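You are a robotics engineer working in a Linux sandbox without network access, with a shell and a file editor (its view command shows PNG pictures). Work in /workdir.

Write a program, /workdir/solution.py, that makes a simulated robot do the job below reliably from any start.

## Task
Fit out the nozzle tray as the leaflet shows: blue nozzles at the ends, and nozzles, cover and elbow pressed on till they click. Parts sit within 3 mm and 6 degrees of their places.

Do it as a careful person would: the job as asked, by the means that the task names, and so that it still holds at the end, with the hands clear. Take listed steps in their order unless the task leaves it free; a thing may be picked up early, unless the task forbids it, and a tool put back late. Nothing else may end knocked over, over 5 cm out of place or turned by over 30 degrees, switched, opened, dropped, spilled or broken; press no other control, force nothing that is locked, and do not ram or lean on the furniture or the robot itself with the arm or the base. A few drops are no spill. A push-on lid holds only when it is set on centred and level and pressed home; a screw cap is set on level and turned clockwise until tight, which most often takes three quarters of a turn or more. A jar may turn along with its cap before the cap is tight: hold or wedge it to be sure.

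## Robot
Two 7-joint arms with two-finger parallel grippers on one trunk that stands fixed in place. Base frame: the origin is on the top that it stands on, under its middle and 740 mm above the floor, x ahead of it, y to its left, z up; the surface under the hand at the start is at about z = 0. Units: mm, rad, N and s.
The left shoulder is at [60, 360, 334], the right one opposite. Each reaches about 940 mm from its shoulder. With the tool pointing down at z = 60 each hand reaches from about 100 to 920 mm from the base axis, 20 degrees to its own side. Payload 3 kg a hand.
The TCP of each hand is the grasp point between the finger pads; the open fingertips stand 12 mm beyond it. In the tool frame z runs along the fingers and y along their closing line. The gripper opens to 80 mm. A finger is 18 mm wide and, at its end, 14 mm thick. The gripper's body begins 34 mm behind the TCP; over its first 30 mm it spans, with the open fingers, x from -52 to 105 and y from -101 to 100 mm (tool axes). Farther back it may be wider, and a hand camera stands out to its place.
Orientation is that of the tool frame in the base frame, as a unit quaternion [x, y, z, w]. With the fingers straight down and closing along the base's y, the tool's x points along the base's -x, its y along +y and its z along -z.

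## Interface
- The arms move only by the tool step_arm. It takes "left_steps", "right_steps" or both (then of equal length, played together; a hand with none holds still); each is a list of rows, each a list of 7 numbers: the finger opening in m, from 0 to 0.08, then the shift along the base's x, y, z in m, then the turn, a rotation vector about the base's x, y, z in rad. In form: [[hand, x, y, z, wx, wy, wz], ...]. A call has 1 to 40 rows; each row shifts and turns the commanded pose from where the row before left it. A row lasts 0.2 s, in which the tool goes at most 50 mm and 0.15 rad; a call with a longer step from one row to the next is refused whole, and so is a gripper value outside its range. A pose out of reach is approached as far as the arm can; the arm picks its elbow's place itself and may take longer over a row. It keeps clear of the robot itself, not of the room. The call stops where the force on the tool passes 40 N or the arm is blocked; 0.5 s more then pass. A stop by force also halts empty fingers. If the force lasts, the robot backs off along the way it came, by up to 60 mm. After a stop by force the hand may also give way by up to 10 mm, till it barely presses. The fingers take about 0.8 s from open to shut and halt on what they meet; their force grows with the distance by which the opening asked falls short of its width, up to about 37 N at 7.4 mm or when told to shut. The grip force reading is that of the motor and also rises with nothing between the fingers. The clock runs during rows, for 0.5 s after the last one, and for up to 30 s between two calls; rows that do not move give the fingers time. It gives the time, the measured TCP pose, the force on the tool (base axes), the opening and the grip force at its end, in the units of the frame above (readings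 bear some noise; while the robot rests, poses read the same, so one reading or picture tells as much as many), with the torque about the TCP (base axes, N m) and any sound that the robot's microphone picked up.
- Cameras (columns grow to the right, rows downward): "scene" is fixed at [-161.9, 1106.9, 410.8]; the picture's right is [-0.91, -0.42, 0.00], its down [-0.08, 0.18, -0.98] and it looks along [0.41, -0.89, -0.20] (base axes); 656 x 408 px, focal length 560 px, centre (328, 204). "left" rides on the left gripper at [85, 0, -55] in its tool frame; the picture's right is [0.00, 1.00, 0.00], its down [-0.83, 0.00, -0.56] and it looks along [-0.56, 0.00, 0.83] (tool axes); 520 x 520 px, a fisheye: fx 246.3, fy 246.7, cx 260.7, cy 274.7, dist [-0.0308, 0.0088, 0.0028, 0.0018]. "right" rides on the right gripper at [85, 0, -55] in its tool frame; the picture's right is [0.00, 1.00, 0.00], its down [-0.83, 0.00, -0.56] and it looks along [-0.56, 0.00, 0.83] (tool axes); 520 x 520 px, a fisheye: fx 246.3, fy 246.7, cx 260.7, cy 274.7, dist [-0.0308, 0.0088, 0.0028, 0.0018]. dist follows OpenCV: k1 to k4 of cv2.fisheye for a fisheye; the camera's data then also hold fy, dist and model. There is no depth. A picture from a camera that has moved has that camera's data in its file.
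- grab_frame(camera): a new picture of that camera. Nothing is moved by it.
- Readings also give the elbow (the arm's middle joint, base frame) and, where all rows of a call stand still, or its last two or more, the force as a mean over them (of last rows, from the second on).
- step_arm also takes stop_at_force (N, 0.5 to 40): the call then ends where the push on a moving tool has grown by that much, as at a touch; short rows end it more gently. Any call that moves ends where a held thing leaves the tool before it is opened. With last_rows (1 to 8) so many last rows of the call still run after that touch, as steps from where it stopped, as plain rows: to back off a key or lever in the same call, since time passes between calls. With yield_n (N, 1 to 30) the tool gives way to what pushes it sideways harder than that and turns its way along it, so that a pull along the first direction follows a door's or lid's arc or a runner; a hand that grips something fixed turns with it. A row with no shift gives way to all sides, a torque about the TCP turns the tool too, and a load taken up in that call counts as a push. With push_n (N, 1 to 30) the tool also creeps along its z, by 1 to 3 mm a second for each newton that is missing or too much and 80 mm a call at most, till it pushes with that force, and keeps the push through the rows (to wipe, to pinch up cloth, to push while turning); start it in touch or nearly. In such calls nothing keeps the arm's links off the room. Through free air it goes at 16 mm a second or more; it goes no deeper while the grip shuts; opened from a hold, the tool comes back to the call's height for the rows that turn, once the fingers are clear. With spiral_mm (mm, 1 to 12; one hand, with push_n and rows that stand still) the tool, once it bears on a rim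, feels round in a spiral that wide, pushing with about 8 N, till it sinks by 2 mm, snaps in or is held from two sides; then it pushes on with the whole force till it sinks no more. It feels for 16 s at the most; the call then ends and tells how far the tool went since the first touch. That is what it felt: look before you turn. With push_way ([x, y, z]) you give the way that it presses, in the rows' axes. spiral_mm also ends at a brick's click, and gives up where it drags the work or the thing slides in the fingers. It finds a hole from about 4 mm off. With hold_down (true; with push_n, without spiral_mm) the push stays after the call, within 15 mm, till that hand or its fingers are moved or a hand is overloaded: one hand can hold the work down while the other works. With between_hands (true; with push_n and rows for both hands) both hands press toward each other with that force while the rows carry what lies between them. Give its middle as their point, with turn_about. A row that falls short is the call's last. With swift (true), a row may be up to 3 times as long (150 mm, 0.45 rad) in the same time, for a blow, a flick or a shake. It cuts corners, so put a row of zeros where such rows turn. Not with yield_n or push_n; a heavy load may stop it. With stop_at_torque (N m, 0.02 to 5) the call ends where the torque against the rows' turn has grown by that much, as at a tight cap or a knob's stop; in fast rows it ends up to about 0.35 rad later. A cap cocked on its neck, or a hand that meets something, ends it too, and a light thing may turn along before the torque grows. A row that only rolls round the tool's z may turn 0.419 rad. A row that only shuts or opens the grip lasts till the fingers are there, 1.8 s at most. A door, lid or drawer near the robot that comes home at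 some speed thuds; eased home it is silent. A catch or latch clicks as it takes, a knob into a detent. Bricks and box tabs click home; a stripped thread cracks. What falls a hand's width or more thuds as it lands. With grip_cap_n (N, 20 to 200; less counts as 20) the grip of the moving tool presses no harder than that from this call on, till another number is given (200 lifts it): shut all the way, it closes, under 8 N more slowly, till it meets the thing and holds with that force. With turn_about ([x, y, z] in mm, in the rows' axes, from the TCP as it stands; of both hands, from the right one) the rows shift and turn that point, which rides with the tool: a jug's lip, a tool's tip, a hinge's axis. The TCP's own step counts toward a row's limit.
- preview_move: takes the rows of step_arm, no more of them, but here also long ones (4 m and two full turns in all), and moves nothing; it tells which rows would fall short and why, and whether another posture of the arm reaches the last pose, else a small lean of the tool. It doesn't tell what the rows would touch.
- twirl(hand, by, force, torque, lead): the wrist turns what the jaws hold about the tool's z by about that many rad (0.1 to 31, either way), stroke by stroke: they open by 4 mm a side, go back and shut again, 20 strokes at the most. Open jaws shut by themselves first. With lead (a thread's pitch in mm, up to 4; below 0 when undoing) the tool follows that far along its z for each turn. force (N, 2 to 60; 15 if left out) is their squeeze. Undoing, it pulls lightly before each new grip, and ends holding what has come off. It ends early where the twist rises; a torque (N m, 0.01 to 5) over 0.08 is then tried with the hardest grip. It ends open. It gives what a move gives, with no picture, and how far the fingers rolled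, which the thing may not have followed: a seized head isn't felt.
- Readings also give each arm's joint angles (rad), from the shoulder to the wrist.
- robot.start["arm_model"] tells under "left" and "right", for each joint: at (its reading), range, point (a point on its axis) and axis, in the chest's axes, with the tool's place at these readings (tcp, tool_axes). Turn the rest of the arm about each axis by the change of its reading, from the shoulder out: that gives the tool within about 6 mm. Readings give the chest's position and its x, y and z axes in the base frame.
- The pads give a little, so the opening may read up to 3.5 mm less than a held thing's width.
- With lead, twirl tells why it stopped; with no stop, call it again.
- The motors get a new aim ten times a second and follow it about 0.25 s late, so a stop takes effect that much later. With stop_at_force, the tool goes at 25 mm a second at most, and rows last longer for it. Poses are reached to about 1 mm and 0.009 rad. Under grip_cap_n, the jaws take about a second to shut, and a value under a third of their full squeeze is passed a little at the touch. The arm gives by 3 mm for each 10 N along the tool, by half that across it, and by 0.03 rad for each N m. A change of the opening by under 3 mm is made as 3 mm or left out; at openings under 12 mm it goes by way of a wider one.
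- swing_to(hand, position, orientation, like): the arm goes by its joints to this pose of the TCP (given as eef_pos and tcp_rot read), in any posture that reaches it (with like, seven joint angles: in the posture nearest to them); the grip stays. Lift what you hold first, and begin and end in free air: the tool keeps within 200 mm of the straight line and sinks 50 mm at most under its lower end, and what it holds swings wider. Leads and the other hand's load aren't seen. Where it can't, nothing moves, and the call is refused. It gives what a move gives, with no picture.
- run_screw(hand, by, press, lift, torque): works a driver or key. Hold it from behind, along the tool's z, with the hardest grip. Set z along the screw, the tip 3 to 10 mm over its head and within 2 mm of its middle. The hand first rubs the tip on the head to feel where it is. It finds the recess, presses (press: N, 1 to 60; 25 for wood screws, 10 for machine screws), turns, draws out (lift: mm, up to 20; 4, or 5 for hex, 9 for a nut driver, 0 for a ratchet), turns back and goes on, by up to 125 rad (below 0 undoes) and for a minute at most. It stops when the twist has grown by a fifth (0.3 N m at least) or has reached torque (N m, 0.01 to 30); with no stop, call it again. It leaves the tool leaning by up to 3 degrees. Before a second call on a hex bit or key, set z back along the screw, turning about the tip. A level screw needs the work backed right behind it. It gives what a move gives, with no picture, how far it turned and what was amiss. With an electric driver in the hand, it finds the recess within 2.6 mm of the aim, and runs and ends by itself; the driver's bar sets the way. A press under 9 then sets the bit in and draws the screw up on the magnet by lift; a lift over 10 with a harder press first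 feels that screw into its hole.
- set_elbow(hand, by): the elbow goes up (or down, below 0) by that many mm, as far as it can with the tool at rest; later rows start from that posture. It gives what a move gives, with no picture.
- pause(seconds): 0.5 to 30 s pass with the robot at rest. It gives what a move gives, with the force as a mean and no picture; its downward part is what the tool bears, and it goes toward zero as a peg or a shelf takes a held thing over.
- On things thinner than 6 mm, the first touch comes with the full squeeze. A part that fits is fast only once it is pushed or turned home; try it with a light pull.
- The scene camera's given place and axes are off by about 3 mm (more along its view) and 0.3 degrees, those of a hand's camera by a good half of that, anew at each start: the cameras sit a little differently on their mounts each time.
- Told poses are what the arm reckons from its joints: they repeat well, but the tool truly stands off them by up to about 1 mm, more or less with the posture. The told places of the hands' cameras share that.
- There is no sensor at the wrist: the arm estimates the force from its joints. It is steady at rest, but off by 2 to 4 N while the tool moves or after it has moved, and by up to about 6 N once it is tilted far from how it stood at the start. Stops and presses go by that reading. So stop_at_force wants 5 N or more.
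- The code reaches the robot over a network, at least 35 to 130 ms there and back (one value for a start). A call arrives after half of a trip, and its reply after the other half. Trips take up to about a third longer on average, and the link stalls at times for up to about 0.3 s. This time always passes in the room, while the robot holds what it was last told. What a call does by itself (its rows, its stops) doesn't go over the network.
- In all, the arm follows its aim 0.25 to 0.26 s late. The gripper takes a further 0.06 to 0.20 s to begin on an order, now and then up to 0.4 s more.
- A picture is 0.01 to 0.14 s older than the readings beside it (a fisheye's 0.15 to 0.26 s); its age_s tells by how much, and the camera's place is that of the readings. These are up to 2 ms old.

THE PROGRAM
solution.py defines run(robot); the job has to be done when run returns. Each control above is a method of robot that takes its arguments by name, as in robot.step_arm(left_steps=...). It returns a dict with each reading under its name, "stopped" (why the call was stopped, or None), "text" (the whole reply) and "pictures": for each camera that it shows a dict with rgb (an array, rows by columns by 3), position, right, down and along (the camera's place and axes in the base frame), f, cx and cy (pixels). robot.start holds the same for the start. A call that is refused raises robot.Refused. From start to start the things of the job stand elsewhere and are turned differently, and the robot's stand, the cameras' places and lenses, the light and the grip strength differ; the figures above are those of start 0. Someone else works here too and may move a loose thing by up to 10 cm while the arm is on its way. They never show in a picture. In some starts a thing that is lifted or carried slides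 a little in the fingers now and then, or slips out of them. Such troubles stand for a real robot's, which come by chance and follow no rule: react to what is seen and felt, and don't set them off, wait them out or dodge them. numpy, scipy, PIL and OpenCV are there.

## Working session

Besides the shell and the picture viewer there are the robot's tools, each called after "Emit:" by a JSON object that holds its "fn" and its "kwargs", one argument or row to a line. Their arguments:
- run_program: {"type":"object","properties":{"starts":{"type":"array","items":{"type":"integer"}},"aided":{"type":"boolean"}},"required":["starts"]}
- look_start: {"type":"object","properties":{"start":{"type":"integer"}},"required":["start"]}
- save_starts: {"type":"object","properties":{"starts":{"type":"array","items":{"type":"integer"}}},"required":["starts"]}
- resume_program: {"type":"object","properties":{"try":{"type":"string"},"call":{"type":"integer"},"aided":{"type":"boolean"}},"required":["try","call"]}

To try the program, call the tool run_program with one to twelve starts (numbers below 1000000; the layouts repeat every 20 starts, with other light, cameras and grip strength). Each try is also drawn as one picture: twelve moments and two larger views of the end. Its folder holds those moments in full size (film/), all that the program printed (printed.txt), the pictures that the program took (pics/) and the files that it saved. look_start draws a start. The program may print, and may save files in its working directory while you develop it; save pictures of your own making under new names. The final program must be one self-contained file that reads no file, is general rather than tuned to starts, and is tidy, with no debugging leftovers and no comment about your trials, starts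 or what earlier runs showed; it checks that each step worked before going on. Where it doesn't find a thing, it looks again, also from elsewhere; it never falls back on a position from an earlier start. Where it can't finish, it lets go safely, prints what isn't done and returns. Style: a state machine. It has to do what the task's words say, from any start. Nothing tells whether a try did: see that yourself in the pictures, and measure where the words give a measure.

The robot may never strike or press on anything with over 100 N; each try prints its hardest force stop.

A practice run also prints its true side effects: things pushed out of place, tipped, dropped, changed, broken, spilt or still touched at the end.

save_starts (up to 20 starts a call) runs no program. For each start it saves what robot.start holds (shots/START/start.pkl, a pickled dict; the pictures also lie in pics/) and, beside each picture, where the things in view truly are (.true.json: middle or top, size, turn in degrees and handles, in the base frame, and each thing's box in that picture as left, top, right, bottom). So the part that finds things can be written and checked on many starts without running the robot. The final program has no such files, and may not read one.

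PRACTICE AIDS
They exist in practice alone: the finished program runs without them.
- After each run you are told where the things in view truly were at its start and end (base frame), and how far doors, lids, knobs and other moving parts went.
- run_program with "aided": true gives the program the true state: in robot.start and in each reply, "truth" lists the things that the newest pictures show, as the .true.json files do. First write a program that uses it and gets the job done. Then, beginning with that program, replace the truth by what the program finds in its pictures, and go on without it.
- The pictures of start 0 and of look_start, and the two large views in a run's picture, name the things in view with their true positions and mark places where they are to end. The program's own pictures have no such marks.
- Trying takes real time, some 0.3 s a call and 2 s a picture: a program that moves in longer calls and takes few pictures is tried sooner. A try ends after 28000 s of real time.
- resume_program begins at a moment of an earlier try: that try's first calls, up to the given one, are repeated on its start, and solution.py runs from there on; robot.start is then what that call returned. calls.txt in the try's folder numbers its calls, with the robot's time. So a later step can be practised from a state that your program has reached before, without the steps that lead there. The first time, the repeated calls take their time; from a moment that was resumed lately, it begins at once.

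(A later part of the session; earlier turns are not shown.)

Emit:
{"fn": "resume_program", "kwargs": {
  "try": "008_start0",
  "call": 96,
  "aided": true
}}

```text
start 0: the program ran to its end; ended at 213 s after 115 calls; force stops 1, the hardest at 49 N; side effects: wt nozzle5 on the floor; wt tray is still touched; wt cone is still touched; picture: runs/009_start0/film.png
truly, at the start (base frame, mm): tray liner middle [440.0, 80.0, 30.0], turned -90.0 degrees; splash cone middle [332.0, -154.0, 23.0], turned 41.0 degrees; white drip nozzle middle [351.0, 245.0, 20.0], turned 82.0 degrees; white drip nozzle middle [312.0, 99.0, 20.0], turned -26.0 degrees; blue drip nozzle middle [371.0, 178.0, 20.0], turned 35.0 degrees; white drip nozzle middle [340.0, 68.0, 28.0], turned -90.0 degrees; white drip nozzle middle [360.0, -76.0, 20.0], turned 59.0 degrees; blue drip nozzle middle [385.0, -7.0, 20.0], turned 105.0 degrees; tray cover middle [440.0, -300.0, 25.0], turned -90.0 degrees; feed elbow middle [331.0, -387.0, 20.0], turned -18.0 degrees; tray leaflet middle [624.0, -110.0, 133.0], turned -91.0 degrees; tray kit board middle [335.0, -110.0, 16.0], turned -90.0 degrees; nozzle tray middle [250.0, -110.0, 35.0], turned -90.0 degrees
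truly, at the end (base frame, mm): tray liner middle [250.0, -109.0, 134.0], turned -89.0 degrees; splash cone middle [250.0, -108.0, 147.0], turned 43.0 degrees; white drip nozzle middle [352.0, 245.0, 20.0], turned -8.0 degrees; white drip nozzle middle [312.0, 100.0, 20.0], turned 63.0 degrees; blue drip nozzle middle [372.0, 176.0, 20.0], turned -55.0 degrees; white drip nozzle middle [251.0, -73.0, 134.0], turned -89.0 degrees; white drip nozzle middle [291.0, -8.0, 20.0], turned 74.0 degrees; tray cover middle [440.0, -300.0, 25.0], turned -90.0 degrees; feed elbow middle [351.0, -121.0, 21.0], turned -179.0 degrees; nozzle tray middle [252.0, -109.0, 130.0], turned -89.0 degrees; tray kit board middle [335.0, -110.0, 16.0], turned -90.0 degrees; tray leaflet middle [644.0, -107.0, 133.0], turned -87.0 degrees
0.002] F [-1.4, 10.5, 11.1] gap 33.7  None
[1.011, 0.066, -0.25, 2.541, 1.703, 0.559, -0.784] [131.1, 286.1, 644.1]
STOP stopped in row 2 (left hand): the force on the tool changed by as much as was asked; the commanded pose now lies on the row's line, as far along as the tool got
  t 180.3 [390.5, -0.5, 164.1] [0.001, 0.923, -0.384, 0.002] F [-0.7, 3.1, -2.3] gap 33.7 stopped in row 2 (left hand):  None
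  t 181.9 [390.4, -0.6, 164.2] [0.002, 0.924, -0.383, 0.002] F [-0.8, 1.8, -0.5] gap 26.5  None
  t 181.9 [389.7, -55.7, 118.7] [-0.65, 0.661, 0.264, 0.267] F [0.6, -2.0, -0.6] gap 10.5  None
  t 195.6 [250.3, -109.5, 113.3] [0.708, 0.706, -0.001, 0.0] F [0.0, -0.1, 0.4] gap 26.5  None
  t 196.3 [250.3, -109.6, 111.7] [0.708, 0.706, -0.001, 0.0] F [-1.4, -1.2, 0.6] gap 26.5  None
  t 197.1 [250.5, -109.6, 109.9] [0.708, 0.706, -0.001, 0.0] F [-1.9, 0.2, 0.3] gap 26.5  None
  t 197.9 [250.5, -109.6, 109.4] [0.708, 0.706, -0.001, 0.0] F [-1.0, -0.1, 0.7] gap 26.5  None
  t 198.6 [250.3, -109.4, 107.5] [0.708, 0.706, -0.001, 0.0] F [-1.3, 0.2, 0.4] gap 26.5  None
  t 199.4 [250.2, -109.5, 105.9] [0.708, 0.706, -0.001, 0.0] F [-0.1, -0.2, 0.0] gap 26.5  None
  t 200.2 [250.3, -109.3, 104.4] [0.708, 0.706, -0.001, 0.0] F [-1.1, 0.3, 0.0] gap 26.5  None
  t 200.9 [250.3, -109.5, 102.5] [0.708, 0.706, -0.001, 0.0] F [-1.0, 1.1, 0.9] gap 26.5  None
  t 201.7 [250.5, -109.5, 101.9] [0.708, 0.706, -0.001, 0.0] F [-0.8, 0.9, 0.8] gap 26.5  None
  t 202.4 [250.5, -109.4, 99.5] [0.708, 0.706, -0.001, 0.0] F [-0.8, -1.3, 1.2] gap 26.5  None
  t 203.2 [250.0, -109.6, 98.9] [0.708, 0.706, -0.001, 0.0] F [-0.3, -0.3, 1.8] gap 26.5  None
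  t 204.0 [250.1, -109.4, 96.9] [0.708, 0.706, -0.001, 0.0] F [-1.2, -0.5, 1.3] gap 26.5  None
  t 204.7 [250.2, -109.2, 94.9] [0.708, 0.706, -0.001, 0.0] F [-0.4, 0.1, 0.6] gap 26.5  None
  t 205.5 [250.2, -109.1, 93.3] [0.708, 0.706, -0.001, 0.0] F [-1.4, 0.7, 0.7] gap 26.5  None
  t 206.3 [250.2, -109.1, 92.8] [0.708, 0.706, -0.001, 0.0] F [-0.4, -0.4, 0.0] gap 26.5  None
  t 207.0 [250.4, -109.9, 91.2] [0.708, 0.706, -0.001, 0.0] F [-2.0, -0.5, 1.3] gap 26.5  None
  t 207.8 [250.5, -110.0, 89.5] [0.708, 0.706, -0.001, 0.0] F [-0.9, -0.9, 0.6] gap 26.5  None
  t 208.6 [250.5, -110.0, 88.0] [0.708, 0.706, -0.001, 0.0] F [-1.4, 0.7, -0.4] gap 26.5  None
  t 209.3 [250.4, -109.9, 86.3] [0.708, 0.706, -0.001, 0.0] F [-0.4, 1.4, 0.4] gap 26.5  None
  t 210.1 [250.5, -110.0, 84.5] [0.708, 0.706, -0.001, 0.0] F [-1.0, -1.1, 0.7] gap 26.5  None
```

```bash
cd /workdir; ls; ls src dev runs; cat src/10_geometry.py
```

```text
dev
lay.py
pics
runs
shots
solution.py
src
start0
v
dev:
base.py
dims.py
dims2.py
lib.py
t1.py
t2.py
t3.py
t4.py
t5.py
t6.py
t7.py
t8.py
t9.py
vis.py

runs:
002_start1
003_start0
004_start0
007_start0
008_start0
009_start0

src:
10_geometry.py
20_models.py
30_camera.py
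40_fit.py
import cv2
import numpy as np
from scipy.spatial.transform import Rotation

# ---------------------------------------------------------------- frames (mm, rad; poses are 4 x 4 matrices)

EX, EY, EZ = np.eye(3)


def unit(v):
    v = np.asarray(v, float)
    return v / (np.linalg.norm(v, axis=-1, keepdims=True) + 1e-12)


def pose(p=(0, 0, 0), R=None):
    T = np.eye(4)
    T[:3, 3] = p
    if R is not None:
        T[:3, :3] = R
    return T


def shift(x=0.0, y=0.0, z=0.0):
    return pose((x, y, z))


def turn(axis, degrees):
    return pose(R=Rotation.from_rotvec(np.radians(degrees) * unit(axis)).as_matrix())


def twist(x):
    """The pose for a shift x[:3] and a rotation vector x[3:]."""
    return pose(x[:3], cv2.Rodrigues(np.array(x[3:], float))[0])


def inverse(T):
    return pose(-T[:3, :3].T @ T[:3, 3], T[:3, :3].T)


def apply(T, P):
    return np.asarray(P, float) @ T[:3, :3].T + T[:3, 3]


def rotation_between(A, B):
    """The rotation vector, in the outer axes, that takes pose A to pose B."""
    return Rotation.from_matrix(B[:3, :3] @ A[:3, :3].T).as_rotvec()


def angle(a, b):
    return np.degrees(np.arccos(np.clip(unit(a) @ unit(b), -1, 1)))


def heading(v):
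    return np.degrees(np.arctan2(v[1], v[0]))


def blend(A, B, s):
    R = Rotation.from_rotvec(s * rotation_between(A, B)).as_matrix() @ A[:3, :3]
    return pose(A[:3, 3] + s * (B[:3, 3] - A[:3, 3]), R)


def across(axis):
    """Two unit vectors square to the axis and to each other."""
    u = unit(np.cross(axis, EX if abs(axis[0]) < 0.8 else EY))
    return u, np.cross(axis, u)


# ---------------------------------------------------------------- solids

class Line:
    """A straight edge."""

    def __init__(self, a, b):
        self.a, self.b = np.array(a, float), np.array(b, float)

    def edges(self, eye, step):
        n = max(2, int(np.linalg.norm(self.b - self.a) / step))
        s = (np.arange(n)[:, None] + 0.5) / n
        return self.a + s * (self.b - self.a), np.tile(unit(self.b - self.a), (n, 1))


class Ring:
    """A round edge, such as the rim of a hole."""

    def __init__(self, centre, radius, axis=EZ):
        self.centre, self.radius, self.axis = np.array(centre, float), radius, unit(axis)

    def edges(self, eye, step):
        n = max(16, int(2 * np.pi * self.radius / step))
        a = np.arange(n)[:, None] * 2 * np.pi / n
        u, v = across(self.axis)
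        return self.centre + self.radius * (np.cos(a) * u + np.sin(a) * v), np.cos(a) * v - np.sin(a) * u


class Rod:
    """A cylinder, or a cone's frustum, between two points."""

    def __init__(self, a, b, ra, rb=None):
        self.a, self.b = np.array(a, float), np.array(b, float)
        self.ra, self.rb = ra, ra if rb is None else rb
        self.length, self.axis = np.linalg.norm(self.b - self.a), unit(self.b - self.a)

    def distance(self, P):
        d = P - self.a
        h = d @ self.axis
        r = np.sqrt(np.maximum((d * d).sum(-1) - h * h, 0))
        dr = r - (self.ra + (self.rb - self.ra) * np.clip(h / self.length, 0, 1))
        dh = np.maximum(-h, h - self.length)
        return np.hypot(np.maximum(dr, 0), np.maximum(dh, 0)) + np.minimum(np.maximum(dr, dh), 0)

    def edges(self, eye, step):
        found = [Ring(self.a, self.ra, self.axis), Ring(self.b, self.rb, self.axis)]
        d = eye - self.a
        h = d @ self.axis
        out = d - h * self.axis
        c = (self.ra + (self.rb - self.ra) * h / self.length) / (np.linalg.norm(out) + 1e-9)
        if abs(c) < 0.95:
            for side in (1, -1):
                n = c * unit(out) + side * np.sqrt(1 - c * c) * np.cross(self.axis, unit(out))
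                found.append(Line(self.a + self.ra * n, self.b + self.rb * n))
        return gather_edges(found, eye, step)

    def surface(self, step):
        levels = np.linspace(0, 1, int(np.ceil(self.length / step)) + 1)
        rings = [Ring(self.a + s * (self.b - self.a), self.ra + s * (self.rb - self.ra), self.axis) for s in levels]
        return np.vstack([gather_edges(rings, None, step)[0], self.a, self.b])


class Box:
    """A block, square to the axes, between two corners."""

    def __init__(self, a, b):
        self.lo, self.hi = np.minimum(a, b).astype(float), np.maximum(a, b).astype(float)

    def distance(self, P):
        q = np.maximum(self.lo - P, P - self.hi)
        return np.linalg.norm(np.maximum(q, 0), axis=-1) + np.minimum(q.max(-1), 0)

    def surface(self, step):
        ticks = [np.linspace(lo, hi, int(np.ceil((hi - lo) / step)) + 1) for lo, hi in zip(self.lo, self.hi)]
        P = np.stack(np.meshgrid(*ticks), -1).reshape(-1, 3)
        return P[self.distance(P) > -1e-6]


def gather_edges(items, eye, step):
    parts = [item.edges(eye, step) for item in items]
    return np.vstack([p for p, _ in parts]), np.vstack([t for _, t in parts])


def rectangle(length, width, z):
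    corners = [(sx * length / 2, sy * width / 2, z) for sx, sy in ((1, 1), (-1, 1), (-1, -1), (1, -1))]
    return [Line(corners[i - 1], corners[i]) for i in range(4)]


class Shape:
    """A thing's solids and the further edges (marks) by which it is seen, in its own frame."""

    def __init__(self, solids, marks=(), step=1.5):
        self.solids, self.step = solids, step
        self.drawn = [s for s in solids if isinstance(s, Rod)] + list(marks)

    def distance(self, P):
        return np.min([s.distance(P) for s in self.solids], axis=0)

    def surface(self, step):
        return np.vstack([s.surface(step) for s in self.solids])

    def hides(self, P, eye, margin):
        """Which points cannot be seen from the eye because of this shape."""
        if not self.solids:
            return np.zeros(len(P), bool)
        way = np.r_[0.6, 1.2, np.arange(2.0, 20), np.arange(20.0, 90, 2)]
        rays = P[:, None] + way[:, None] * unit(eye - P)[:, None]
        return self.distance(rays).min(1) < margin

    def outline(self, eye):
        """Points and tangents of the edges that show from the eye."""
        P, tangent = gather_edges(self.drawn, eye, self.step)
        seen = ~self.hides(P, eye, -0.12)
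        return P[seen], tangent[seen]
```

```bash
cd /workdir; cat src/20_models.py src/30_camera.py src/40_fit.py
```

```text
# ---------------------------------------------------------------- the gripper, in its tool frame

TIP = 12.0


def fingers(gap):
    solids = []
    for side in (1, -1):
        for half_width, inner, outer, z0, z1 in ((9, 0, 14.5, -5.5, TIP), (9.5, 8, 18, -10, -5.5),
                                                 (10, 11, 21.5, -15, -10), (10.5, 13, 26.5, -34, -15)):
            solids.append(Box((-half_width, side * (gap / 2 + inner), z0), (half_width, side * (gap / 2 + outer), z1)))
    return solids


HAND_BODY = [Box((-21, -101, -50), (21, 101, -34)), Box((-27, -102, -65), (27, 102, -50)),
             Box((-32, -102, -102), (32, 102, -65)), Box((-52, -23, -82), (-20, 23, -39)),
             Rod((0, 0, -100), (0, 0, -215), 47), Box((-36, 0, -150), (36, 90, -108))]
HAND_CAMERA = [Box((70, -18, -82), (107, 18, -42)), Box((30, -8, -95), (80, 8, -60))]


def hand_shape(gap):
    return Shape(fingers(gap) + HAND_BODY + HAND_CAMERA)


def pad_marks(gap):
    """The edges of the two black finger pads, as the hand's own camera sees them."""
    marks = []
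    for side in (1, -1):
        for a, b in (((8.75, 9.35, -2.5), (8.75, 9.16, 9)), ((5, 8.3, -5.5), (-6, 8.3, -5.5)),
                     ((8.75, 3.5, 12.44), (8.75, 7.5, 12.44)), ((-8.75, 3, -5.5), (-8.75, 7, -5.5))):
            marks.append(Line(*[(x, side * (gap / 2 + y), z) for x, y, z in (a, b)]))
    return Shape([], marks, step=0.7)

# ---------------------------------------------------------------- pictures

MOUNT = pose((85, 0, -55), np.array([(0, 1, 0), (-0.82625, 0, -0.5633), (-0.5633, 0, 0.82625)]).T)
LENS_FIELD = 1.04


class View:
    """One picture of a hand's camera, with the camera's pose corrected by its calibrated mount."""

    def __init__(self, picture, gap, mount=MOUNT):
        axes = np.array([picture[k] for k in ("right", "down", "along")], float).T
        u, _, vt = np.linalg.svd(axes)
        self.tool = pose(picture["position"], u @ vt) @ inverse(MOUNT)
        self.gap = gap
        self.set_mount(mount)
        self.centre = np.array([picture["cx"], picture["cy"]]) - 0.5
        self.focal = np.array([picture["f"], picture["fy"]])
        self.dist = np.array(picture["dist"], float)
        self.rgb = cv2.GaussianBlur(np.asarray(picture["rgb"], np.float32), (0, 0), 0.6)
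        h, w = self.rgb.shape[:2]
        own_body = self.rgb[int(0.89 * h):int(0.95 * h), int(0.35 * w):int(0.65 * w)]
        white = np.median(own_body.reshape(-1, 3), axis=0)
        self.rgb *= white.mean() / white
        self.rgb /= np.percentile(self.rgb[int(0.1 * h):int(0.8 * h), int(0.2 * w):int(0.8 * w)].mean(-1), 90)

    def set_mount(self, mount):
        self.T = self.tool @ mount
        self.eye = self.T[:3, 3]

    def off_axis(self, P):
        return np.arccos(np.clip(unit(P - self.eye) @ self.T[:3, 2], -1, 1))

    def project(self, P):
        c = (P - self.eye) @ self.T[:3, :3]
        r = np.hypot(c[..., 0], c[..., 1]) + 1e-9
        a = np.arctan2(r, c[..., 2])
        k, a2 = self.dist, a * a
        bent = a * (1 + a2 * (k[0] + a2 * (k[1] + a2 * (k[2] + a2 * k[3]))))
        return self.centre + self.focal * c[..., :2] * (bent / r)[..., None]

    def sample(self, uv):
        uv = uv.astype(np.float32)
        return cv2.remap(self.rgb, uv[..., 0], uv[..., 1], cv2.INTER_CUBIC, borderMode=cv2.BORDER_REPLICATE)

# ---------------------------------------------------------------- fitting a shape's edges to pictures

OPPONENT = np.array([[0.58, 0.58, 0.58], [1.4, -1.4, 0.0], [0.8, 0.8, -1.6]], np.float32)


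def visible_outline(shape, T, view, blockers=()):
    """The shape's edges at pose T as this view shows them: points and tangents in the shape's frame."""
    P, tangent = shape.outline(apply(inverse(T), view.eye))
    world = apply(T, P)
    seen = view.off_axis(world) < LENS_FIELD - 0.05
    for blocker, at in blockers:
        back = inverse(at)
        seen &= ~blocker.hides(apply(back, world), apply(back, view.eye), 0.3)
    return P[seen], tangent[seen]


def image_normals(view, T, P, tangent):
    uv = view.project(apply(T, P))
    along = unit(view.project(apply(T, P + 0.1 * tangent)) - uv)
    return uv, np.stack([-along[:, 1], along[:, 0]], -1)


def find_edges(view, uv, normal, reach):
    """For each point the nearest strong edge along its normal: its offset in pixels and its contrast."""
    s = np.arange(-reach - 1.5, reach + 1.51, 0.5)
    side = np.stack([normal[:, 1], -normal[:, 0]], -1)
    line = uv[:, None] + s[:, None] * normal[:, None]
    colour = sum(view.sample(line + k * side[:, None]) for k in (-1, 0, 1)) @ OPPONENT.T / 3
    slope = np.linalg.norm(colour[:, 4:] - colour[:, :-4], axis=-1)
    slope /= np.sqrt(colour[..., 0].mean(1, keepdims=True) + 0.1)
    left, mid, right, s = slope[:, :-2], slope[:, 1:-1], slope[:, 2:], s[3:-3]
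    merit = np.sqrt(mid) * ((mid >= left) & (mid > right)) * np.exp(-0.7 * (s / reach) ** 2)
    i, k = np.arange(len(uv)), merit.argmax(1)
    left, mid, right = left[i, k], mid[i, k], right[i, k]
    offset = s[k] + 0.25 * (left - right) / np.minimum(left - 2 * mid + right, -1e-6)
    found = merit[i, k] > 0
    return np.where(found, offset, 0), np.where(found, mid, 0)


class Fit:
    """A fitted pose, with the share of the outline that lies on edges of the pictures."""

    def __init__(self, T, support):
        self.T, self.support = T, support


def fit_edges(shape, T, sights, sigma, frame=None, reaches=(5, 3, 2, 1.5)):
    """Refine pose T on sights, a list of (view, blockers).

    sigma tells how far the pose may stray along and about the axes of frame (mm, degrees; by default
    the base's axes at the shape's origin).
    """
    frame = pose(T[:3, 3]) if frame is None else frame
    rest = inverse(frame) @ T
    sigma = np.r_[sigma[:3], np.radians(sigma[3:])]
    free = np.flatnonzero(sigma)

    def placed(x):
        full = np.zeros(6)
        full[free] = x * sigma[free]
        return frame @ twist(full) @ rest

    x, support = np.zeros(len(free)), 0.0
    for reach in reaches:
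        now, found = placed(x), []
        for view, blockers in sights:
            P, tangent = visible_outline(shape, now, view, blockers)
            if len(P):
                uv, normal = image_normals(view, now, P, tangent)
                offset, contrast = find_edges(view, uv, normal, reach)
                found.append((view, P, uv + offset[:, None] * normal, normal, contrast))
        if not found:
            return Fit(T, 0.0)

        def misses(y):
            at = placed(y)
            return np.concatenate([((v.project(apply(at, P)) - aim) * n).sum(1) for v, P, aim, n, _ in found])

        contrast = np.concatenate([f[4] for f in found])
        trust = np.clip((contrast - 0.03) / 0.15, 0, 1)
        r = misses(x)
        J = np.stack([(misses(x + 0.01 * e) - r) / 0.01 for e in np.eye(len(x))], 1)
        dx = np.zeros(len(x))
        for scale in (1.0, 0.6, 0.4, 0.3):
            w = trust / (1 + ((r + J @ dx) / (scale * reach)) ** 2) ** 2
            dx = -np.linalg.solve(J.T @ (w[:, None] * J) + np.eye(len(x)), J.T @ (w * r) + x)
        x = x + dx
        support = float(np.mean((np.abs(misses(x)) < 0.8) & (contrast > 0.06)))
    return Fit(placed(x), support)


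def calibrate_mount(view):
    """Where the camera truly sits on the hand, from its own open finger pads; None if they are not made out."""
    marks = pad_marks(view.gap)
    P, tangent = marks.outline(np.zeros(3))
    _, normal = image_normals(view, view.tool, P, tangent)
    lateral = np.arange(-4, 4.1, 0.8)
    offsets = np.stack(np.meshgrid(lateral, lateral, np.arange(-9, 9.1)), -1).reshape(-1, 3) @ MOUNT[:3, :3].T
    uv = view.project(apply(view.tool, P[None] + offsets[:, None]))
    one, other = (np.abs(view.sample(uv + k * normal).mean(-1)) + 0.02 for k in (1.5, -1.5))
    start = view.tool @ pose(offsets[np.abs(np.log(one / other)).sum(1).argmax()])
    fit = fit_edges(marks, start, [(view, ())], (3, 3, 3, 0, 0, 0), reaches=(2, 1.5, 1.5))
    return inverse(fit.T) @ view.tool @ MOUNT if fit.support > 0.6 else None
```

```bash
cd /workdir; cat solution.py; cat runs/009_start0/printed.txt; ls runs/009_start0; cat dev/base.py
```

```text
import numpy as np, cv2, pickle
from scipy.spatial.transform import Rotation as Rot
DOWN=np.array([[-1.,0,0],[0,1,0],[0,0,-1]])
def rx(a): return Rot.from_euler('x',a,degrees=True).as_matrix()
def ry(a): return Rot.from_euler('y',a,degrees=True).as_matrix()
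def rz(a): return Rot.from_euler('z',a,degrees=True).as_matrix()
VERB=0
CAM=np.array([85.,0,-55])
class Arm:
    def __init__(s,robot,side):
        s.r=robot; s.side=side; s.last=robot.start
        s.p=np.array(robot.start[side+'_eef_pos'],float); s.R=Rot.from_quat(robot.start[side+'_tcp_rot']).as_matrix(); s.g=robot.start[side+'_finger_gap']
    def meas(s):
        return np.array(s.last[s.side+'_eef_pos'],float),Rot.from_quat(s.last[s.side+'_tcp_rot']).as_matrix()
    def go(s,p=None,R=None,g=None,v=45,w=0.14,**kw):
        p=s.p if p is None else np.array(p,float); R=s.R if R is None else R
        if g is not None: s.g=g
        d=p-s.p; rv=Rot.from_matrix(R@s.R.T).as_rotvec()
        n=max(1,int(np.ceil(max(np.linalg.norm(d)/v,np.linalg.norm(rv)/w))))
        rows=[[min(s.g,80)/1000,*(d/n/1000),*(rv/n)]]*n
        while rows:
            s.last=s.r.step_arm(**{s.side+'_steps':rows[:40]},**kw); rows=rows[40:]
            if s.last['stopped']: print('STOP',s.last['stopped']); break
        s.p,s.R=p,R
        mp,mR=s.meas()
        if VERB: print(s.side,'go',p.round(1),'err',(mp-p).round(1),np.degrees(Rot.from_matrix(mR@R.T).as_rotvec()).round(2),'F',s.last[s.side+'_ft_force'],'gap',s.last[s.side+'_finger_gap'],'q',s.last[s.side+'_joint angles'],'t',s.last['time_s'])
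        if s.last['stopped']: s.p,s.R=mp,mR
        return s.last
    def cam_to(s,c,R): return s.go(np.array(c)-R@CAM,R)
    def shot(s,name):
        r=s.r.grab_frame(camera=s.side); pic=r['pictures'][s.side]
        pic=dict(pic); pic['tcp']=s.meas()
        pickle.dump(pic,open(name+'.pkl','wb')); return pic
def brief(r,side):
    print('  t',r['time_s'],r[side+'_eef_pos'],r[side+'_tcp_rot'],'F',r[side+'_ft_force'],'gap',r[side+'_finger_gap'],(r['stopped'] or '')[:30],r.get('heard'))
def run(robot):
    L=Arm(robot,'left'); R=Arm(robot,'right')
    def B(): brief(L.last,'left')
    def press(n,lim=36):
        for k in range(n):
            L.go(L.p-[0,0,1.5]); B()
            if L.last['stopped'] or L.last['left_ft_force'][2]>lim or L.last.get('heard'): break
    def under(name,c):
        Rr=rx(62)@rz(90)@DOWN
        R.go([c[0],-350,250],rz(90)@DOWN); R.cam_to(c,Rr); R.last=robot.pause(seconds=.5); p=R.shot(name); p['other']=L.meas(); pickle.dump(p,open(name+'.pkl','wb')); R.go([c[0],-420,280],rz(90)@DOWN)
    L.go([250,-74,130]); L.go([332,-154,130],g=44); L.go([332,-154,30]); L.go(g=0); B(); L.go([332,-154,130]); L.shot('cone_in')
    L.go([400,0,330]); under('cone_under',[400,-170,220])
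    L.go([250,-110,130]); L.go([250,-110,72]); L.shot('cone_over'); press(16,10); L.go(g=32); L.go([250,-110,130]); L.shot('cone_done')
    R.go([400,-560,300])
    L.go([440,-300,130],DOWN,g=44); L.go([440,-300,37]); L.go(g=0); B(); L.go([440,-300,130]); L.shot('cover_in')
    L.go([400,0,330]); under('cover_under',[400,-220,200])
    L.go([250,-110,130]); L.go([250,-110,86]); L.shot('cover_over'); press(18); L.go(g=40); L.go([250,-110,130]); L.shot('cover_done')
    L.go([380,200,250],g=34)
    ax=np.array([-0.305,-0.952,0]); sh=np.array([323.3,-378.2,21])
    z=np.array([0,0,-1.]); x=-ax; RA=np.array([x,np.cross(z,x),z]).T
    p=sh-ax*11; R.go([p[0],p[1],130],DOWN,g=22); R.go(R=RA); R.go([p[0],p[1],60]); R.shot('el_hover'); R.go([p[0],p[1],27.5],v=10,stop_at_force=8); R.go(g=0); brief(R.last,'right'); R.go([p[0],p[1],130]); R.shot('el_inA')
    RH=rx(45)@rz(90)@DOWN; print(RH.round(2))
    R.go([390,-100,140],rz(30)@DOWN); R.go(R=RH); R.go([390,-50,125]); brief(R.last,'right'); print(R.last['right_joint angles'],R.last['right_elbow'])
    a=-RH[:,0]; c=R.p+RH[:,2]*6.5
    RB=rx(-45)@DOWN; print(RB.round(2),a)
    L.go(c+a*110,RB); L.go(c+a*62); B(); print(L.last['left_joint angles'],L.last['left_elbow']); L.shot('ho_standoff'); R.shot('ho_A')
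    L.go(c+a*32,v=8,stop_at_force=8); B(); L.shot('ho_at'); L.go(g=0); B(); brief(L.last,'right'); R.go(g=24); R.go(R.p-RH[:,2]*50); L.shot('ho_done'); R.shot('ho_A2')
    R.go([400,-400,280],DOWN)
    L.go([300,-60,160],DOWN); L.shot('el_inB'); L.go(R=rz(-90)@DOWN); L.go([250,-110,160]); L.go([250,-110,114]); L.shot('el_over'); press(20); L.go(g=30); L.go([250,-110,160]); L.shot('el_done')
  t 87.0 [331.8, -154.4, 30.9] [0.706, 0.708, 0.002, -0.002] F [-1.6, 0.8, -0.1] gap 26.9  None
  t 102.3 [249.7, -110.4, 70.7] [0.706, 0.708, 0.002, -0.001] F [-1.3, 0.6, 0.5] gap 26.5  None
  t 103.1 [249.6, -110.4, 69.2] [0.706, 0.708, 0.002, -0.001] F [-1.2, -0.2, -0.5] gap 26.5  None
  t 103.8 [249.6, -110.4, 68.2] [0.706, 0.708, 0.002, -0.001] F [-1.7, 1.1, 0.0] gap 26.5  None
  t 104.6 [249.7, -110.7, 67.2] [0.706, 0.708, 0.002, -0.001] F [-0.1, 0.5, 0.8] gap 26.5  None
  t 105.4 [249.7, -110.8, 67.1] [0.706, 0.708, 0.002, -0.001] F [-0.7, 2.2, 5.4] gap 26.5  None
  t 106.1 [249.8, -110.9, 66.9] [0.707, 0.708, 0.002, 0.001] F [-0.8, 1.4, 9.7] gap 26.5  None
  t 106.9 [249.4, -111.1, 64.5] [0.707, 0.708, 0.002, -0.001] F [-0.2, 0.9, 8.2] gap 26.5  None
  t 107.7 [249.4, -111.1, 64.4] [0.707, 0.708, 0.003, 0.0] F [-0.3, 1.6, 11.2] gap 26.5  None
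STOP stopped in row 3 (left hand): the force on the tool passed its limit at 49 N (the readings are from after the stop); the commanded pose is now the measured one
  t 118.0 [433.4, -306.7, 90.0] [-0.005, 1.0, -0.008, 0.001] F [-1.5, -0.8, -0.6] gap 26.5  None
  t 132.9 [250.6, -110.3, 83.8] [-0.004, 1.0, -0.005, 0.002] F [-1.0, 0.0, -1.4] gap 26.5  None
  t 133.6 [250.6, -110.1, 82.2] [-0.004, 1.0, -0.005, 0.002] F [-1.1, 0.2, -0.9] gap 26.5  None
  t 134.5 [250.6, -110.2, 81.0] [-0.004, 1.0, -0.005, 0.002] F [-0.4, 0.2, -0.9] gap 26.5  None
  t 136.1 [250.6, -110.2, 79.7] [-0.004, 1.0, -0.005, 0.001] F [-0.8, 0.2, 0.5] gap 26.5  None
  t 136.8 [250.5, -110.3, 78.3] [-0.004, 1.0, -0.005, 0.001] F [-0.8, 0.8, 0.7] gap 26.5  None
  t 137.6 [250.6, -110.5, 77.8] [-0.004, 1.0, -0.005, 0.002] F [-0.9, 1.0, 3.2] gap 26.5  None
  t 138.3 [251.1, -111.3, 77.7] [-0.004, 1.0, -0.005, 0.002] F [-1.1, 0.1, 6.0] gap 26.5  None
  t 139.1 [251.1, -111.6, 77.5] [-0.004, 1.0, -0.006, 0.003] F [-0.6, -0.5, 7.7] gap 26.5  None
  t 139.9 [251.1, -112.5, 77.0] [-0.004, 1.0, -0.007, 0.003] F [-0.5, -0.3, 9.9] gap 26.5  None
  t 140.6 [251.1, -112.7, 76.6] [-0.004, 1.0, -0.008, 0.004] F [0.1, -0.2, 12.0] gap 26.5  None
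  t 141.4 [251.4, -113.0, 75.7] [-0.004, 1.0, -0.008, 0.004] F [-0.5, -0.8, 14.0] gap 26.5  None
  t 142.2 [251.4, -113.0, 75.3] [-0.004, 1.0, -0.008, 0.004] F [0.5, -0.5, 18.1] gap 26.5  None
  t 142.9 [251.4, -113.5, 74.9] [-0.004, 1.0, -0.009, 0.004] F [-0.6, -0.8, 18.9] gap 26.5  None
  t 143.7 [251.3, -113.9, 73.8] [-0.005, 1.0, -0.008, 0.004] F [-0.7, -1.0, 18.7] gap 26.5  None
  t 144.4 [251.7, -114.3, 72.5] [-0.004, 1.0, -0.009, 0.004] F [-1.0, -2.2, 19.5] gap 26.5  None
  t 145.2 [251.7, -114.3, 71.7] [-0.004, 1.0, -0.009, 0.003] F [-0.5, -1.2, 20.0] gap 26.5  None
  t 146.0 [251.5, -114.3, 70.8] [-0.005, 1.0, -0.009, 0.004] F [0.5, -0.6, 22.5] gap 26.5  None
  t 146.7 [251.6, -114.4, 70.3] [-0.004, 1.0, -0.01, 0.004] F [-1.6, -0.7, 26.3] gap 26.5  None
  t 167.3 [326.8, -367.4, 26.2] [0.809, 0.588, -0.002, -0.002] F [0.0, -0.9, 1.1] gap 10.5  None
[[-0.   -1.    0.  ]
 [-0.71  0.    0.71]
 [-0.71  0.   -0.71]]
  t 176.3 [389.4, -49.2, 124.2] [-0.65, 0.657, 0.271, 0.27] F [-0.2, -1.6, 0.3] gap 10.5  None
[-1.223, -0.368, 1.881, 2.62, 1.857, 0.909, -2.443] [87.1, -203.9, 619.9]
[[-1.    0.    0.  ]
 [ 0.    0.71 -0.71]
 [ 0.   -0.71 -0.71]] [2.22044605e-16 7.07106781e-01 7.07106781e-01]
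  t 179.1 [391.1, 0.9, 167.3] [0.002, 0.922, -0.387, 0.002] F [-1.4, 10.5, 11.1] gap 33.7  None
[1.011, 0.066, -0.25, 2.541, 1.703, 0.559, -0.784] [131.1, 286.1, 644.1]
STOP stopped in row 2 (left hand): the force on the tool changed by as much as was asked; the commanded pose now lies on the row's line, as far along as the tool got
  t 180.3 [390.5, -0.5, 164.1] [0.001, 0.923, -0.384, 0.002] F [-0.7, 3.1, -2.3] gap 33.7 stopped in row 2 (left hand):  None
  t 181.9 [390.4, -0.6, 164.2] [0.002, 0.924, -0.383, 0.002] F [-0.8, 1.8, -0.5] gap 26.5  None
  t 181.9 [389.7, -55.7, 118.7] [-0.65, 0.661, 0.264, 0.267] F [0.6, -2.0, -0.6] gap 10.5  None
  t 195.6 [250.3, -109.5, 113.3] [0.708, 0.706, -0.001, 0.0] F [0.0, -0.1, 0.4] gap 26.5  None
  t 196.3 [250.3, -109.6, 111.7] [0.708, 0.706, -0.001, 0.0] F [-1.4, -1.2, 0.6] gap 26.5  None
  t 197.1 [250.5, -109.6, 109.9] [0.708, 0.706, -0.001, 0.0] F [-1.9, 0.2, 0.3] gap 26.5  None
  t 197.9 [250.5, -109.6, 109.4] [0.708, 0.706, -0.001, 0.0] F [-1.0, -0.1, 0.7] gap 26.5  None
  t 198.6 [250.3, -109.4, 107.5] [0.708, 0.706, -0.001, 0.0] F [-1.3, 0.2, 0.4] gap 26.5  None
  t 199.4 [250.2, -109.5, 105.9] [0.708, 0.706, -0.001, 0.0] F [-0.1, -0.2, 0.0] gap 26.5  None
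  t 200.2 [250.3, -109.3, 104.4] [0.708, 0.706, -0.001, 0.0] F [-1.1, 0.3, 0.0] gap 26.5  None
  t 200.9 [250.3, -109.5, 102.5] [0.708, 0.706, -0.001, 0.0] F [-1.0, 1.1, 0.9] gap 26.5  None
  t 201.7 [250.5, -109.5, 101.9] [0.708, 0.706, -0.001, 0.0] F [-0.8, 0.9, 0.8] gap 26.5  None
  t 202.4 [250.5, -109.4, 99.5] [0.708, 0.706, -0.001, 0.0] F [-0.8, -1.3, 1.2] gap 26.5  None
  t 203.2 [250.0, -109.6, 98.9] [0.708, 0.706, -0.001, 0.0] F [-0.3, -0.3, 1.8] gap 26.5  None
  t 204.0 [250.1, -109.4, 96.9] [0.708, 0.706, -0.001, 0.0] F [-1.2, -0.5, 1.3] gap 26.5  None
  t 204.7 [250.2, -109.2, 94.9] [0.708, 0.706, -0.001, 0.0] F [-0.4, 0.1, 0.6] gap 26.5  None
  t 205.5 [250.2, -109.1, 93.3] [0.708, 0.706, -0.001, 0.0] F [-1.4, 0.7, 0.7] gap 26.5  None
  t 206.3 [250.2, -109.1, 92.8] [0.708, 0.706, -0.001, 0.0] F [-0.4, -0.4, 0.0] gap 26.5  None
  t 207.0 [250.4, -109.9, 91.2] [0.708, 0.706, -0.001, 0.0] F [-2.0, -0.5, 1.3] gap 26.5  None
  t 207.8 [250.5, -110.0, 89.5] [0.708, 0.706, -0.001, 0.0] F [-0.9, -0.9, 0.6] gap 26.5  None
  t 208.6 [250.5, -110.0, 88.0] [0.708, 0.706, -0.001, 0.0] F [-1.4, 0.7, -0.4] gap 26.5  None
  t 209.3 [250.4, -109.9, 86.3] [0.708, 0.706, -0.001, 0.0] F [-0.4, 1.4, 0.4] gap 26.5  None
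  t 210.1 [250.5, -110.0, 84.5] [0.708, 0.706, -0.001, 0.0] F [-1.0, -1.1, 0.7] gap 26.5  None
calls.txt
cone_done.pkl
cone_in.pkl
cone_over.pkl
cone_under.pkl
cover_done.pkl
cover_in.pkl
cover_over.pkl
cover_under.pkl
el_done.pkl
el_hover.pkl
el_inA.pkl
el_inB.pkl
el_over.pkl
film
film.png
ho_A.pkl
ho_A2.pkl
ho_at.pkl
ho_done.pkl
ho_standoff.pkl
pics
printed.txt
solution.py
import numpy as np, cv2, pickle
from scipy.spatial.transform import Rotation as Rot
DOWN=np.array([[-1.,0,0],[0,1,0],[0,0,-1]])
def rx(a): return Rot.from_euler('x',a,degrees=True).as_matrix()
def ry(a): return Rot.from_euler('y',a,degrees=True).as_matrix()
def rz(a): return Rot.from_euler('z',a,degrees=True).as_matrix()
VERB=0
CAM=np.array([85.,0,-55])
class Arm:
    def __init__(s,robot,side):
        s.r=robot; s.side=side; s.last=robot.start
        s.p=np.array(robot.start[side+'_eef_pos'],float); s.R=Rot.from_quat(robot.start[side+'_tcp_rot']).as_matrix(); s.g=robot.start[side+'_finger_gap']
    def meas(s):
        return np.array(s.last[s.side+'_eef_pos'],float),Rot.from_quat(s.last[s.side+'_tcp_rot']).as_matrix()
    def go(s,p=None,R=None,g=None,v=45,w=0.14,**kw):
        p=s.p if p is None else np.array(p,float); R=s.R if R is None else R
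        if g is not None: s.g=g
        d=p-s.p; rv=Rot.from_matrix(R@s.R.T).as_rotvec()
        n=max(1,int(np.ceil(max(np.linalg.norm(d)/v,np.linalg.norm(rv)/w))))
        rows=[[min(s.g,80)/1000,*(d/n/1000),*(rv/n)]]*n
        while rows:
            s.last=s.r.step_arm(**{s.side+'_steps':rows[:40]},**kw); rows=rows[40:]
            if s.last['stopped']: print('STOP',s.last['stopped']); break
        s.p,s.R=p,R
        mp,mR=s.meas()
        if VERB: print(s.side,'go',p.round(1),'err',(mp-p).round(1),np.degrees(Rot.from_matrix(mR@R.T).as_rotvec()).round(2),'F',s.last[s.side+'_ft_force'],'gap',s.last[s.side+'_finger_gap'],'q',s.last[s.side+'_joint angles'],'t',s.last['time_s'])
        if s.last['stopped']: s.p,s.R=mp,mR
        return s.last
    def cam_to(s,c,R): return s.go(np.array(c)-R@CAM,R)
    def shot(s,name):
        r=s.r.grab_frame(camera=s.side); pic=r['pictures'][s.side]
        pic=dict(pic); pic['tcp']=s.meas()
        pickle.dump(pic,open(name+'.pkl','wb')); return pic
```

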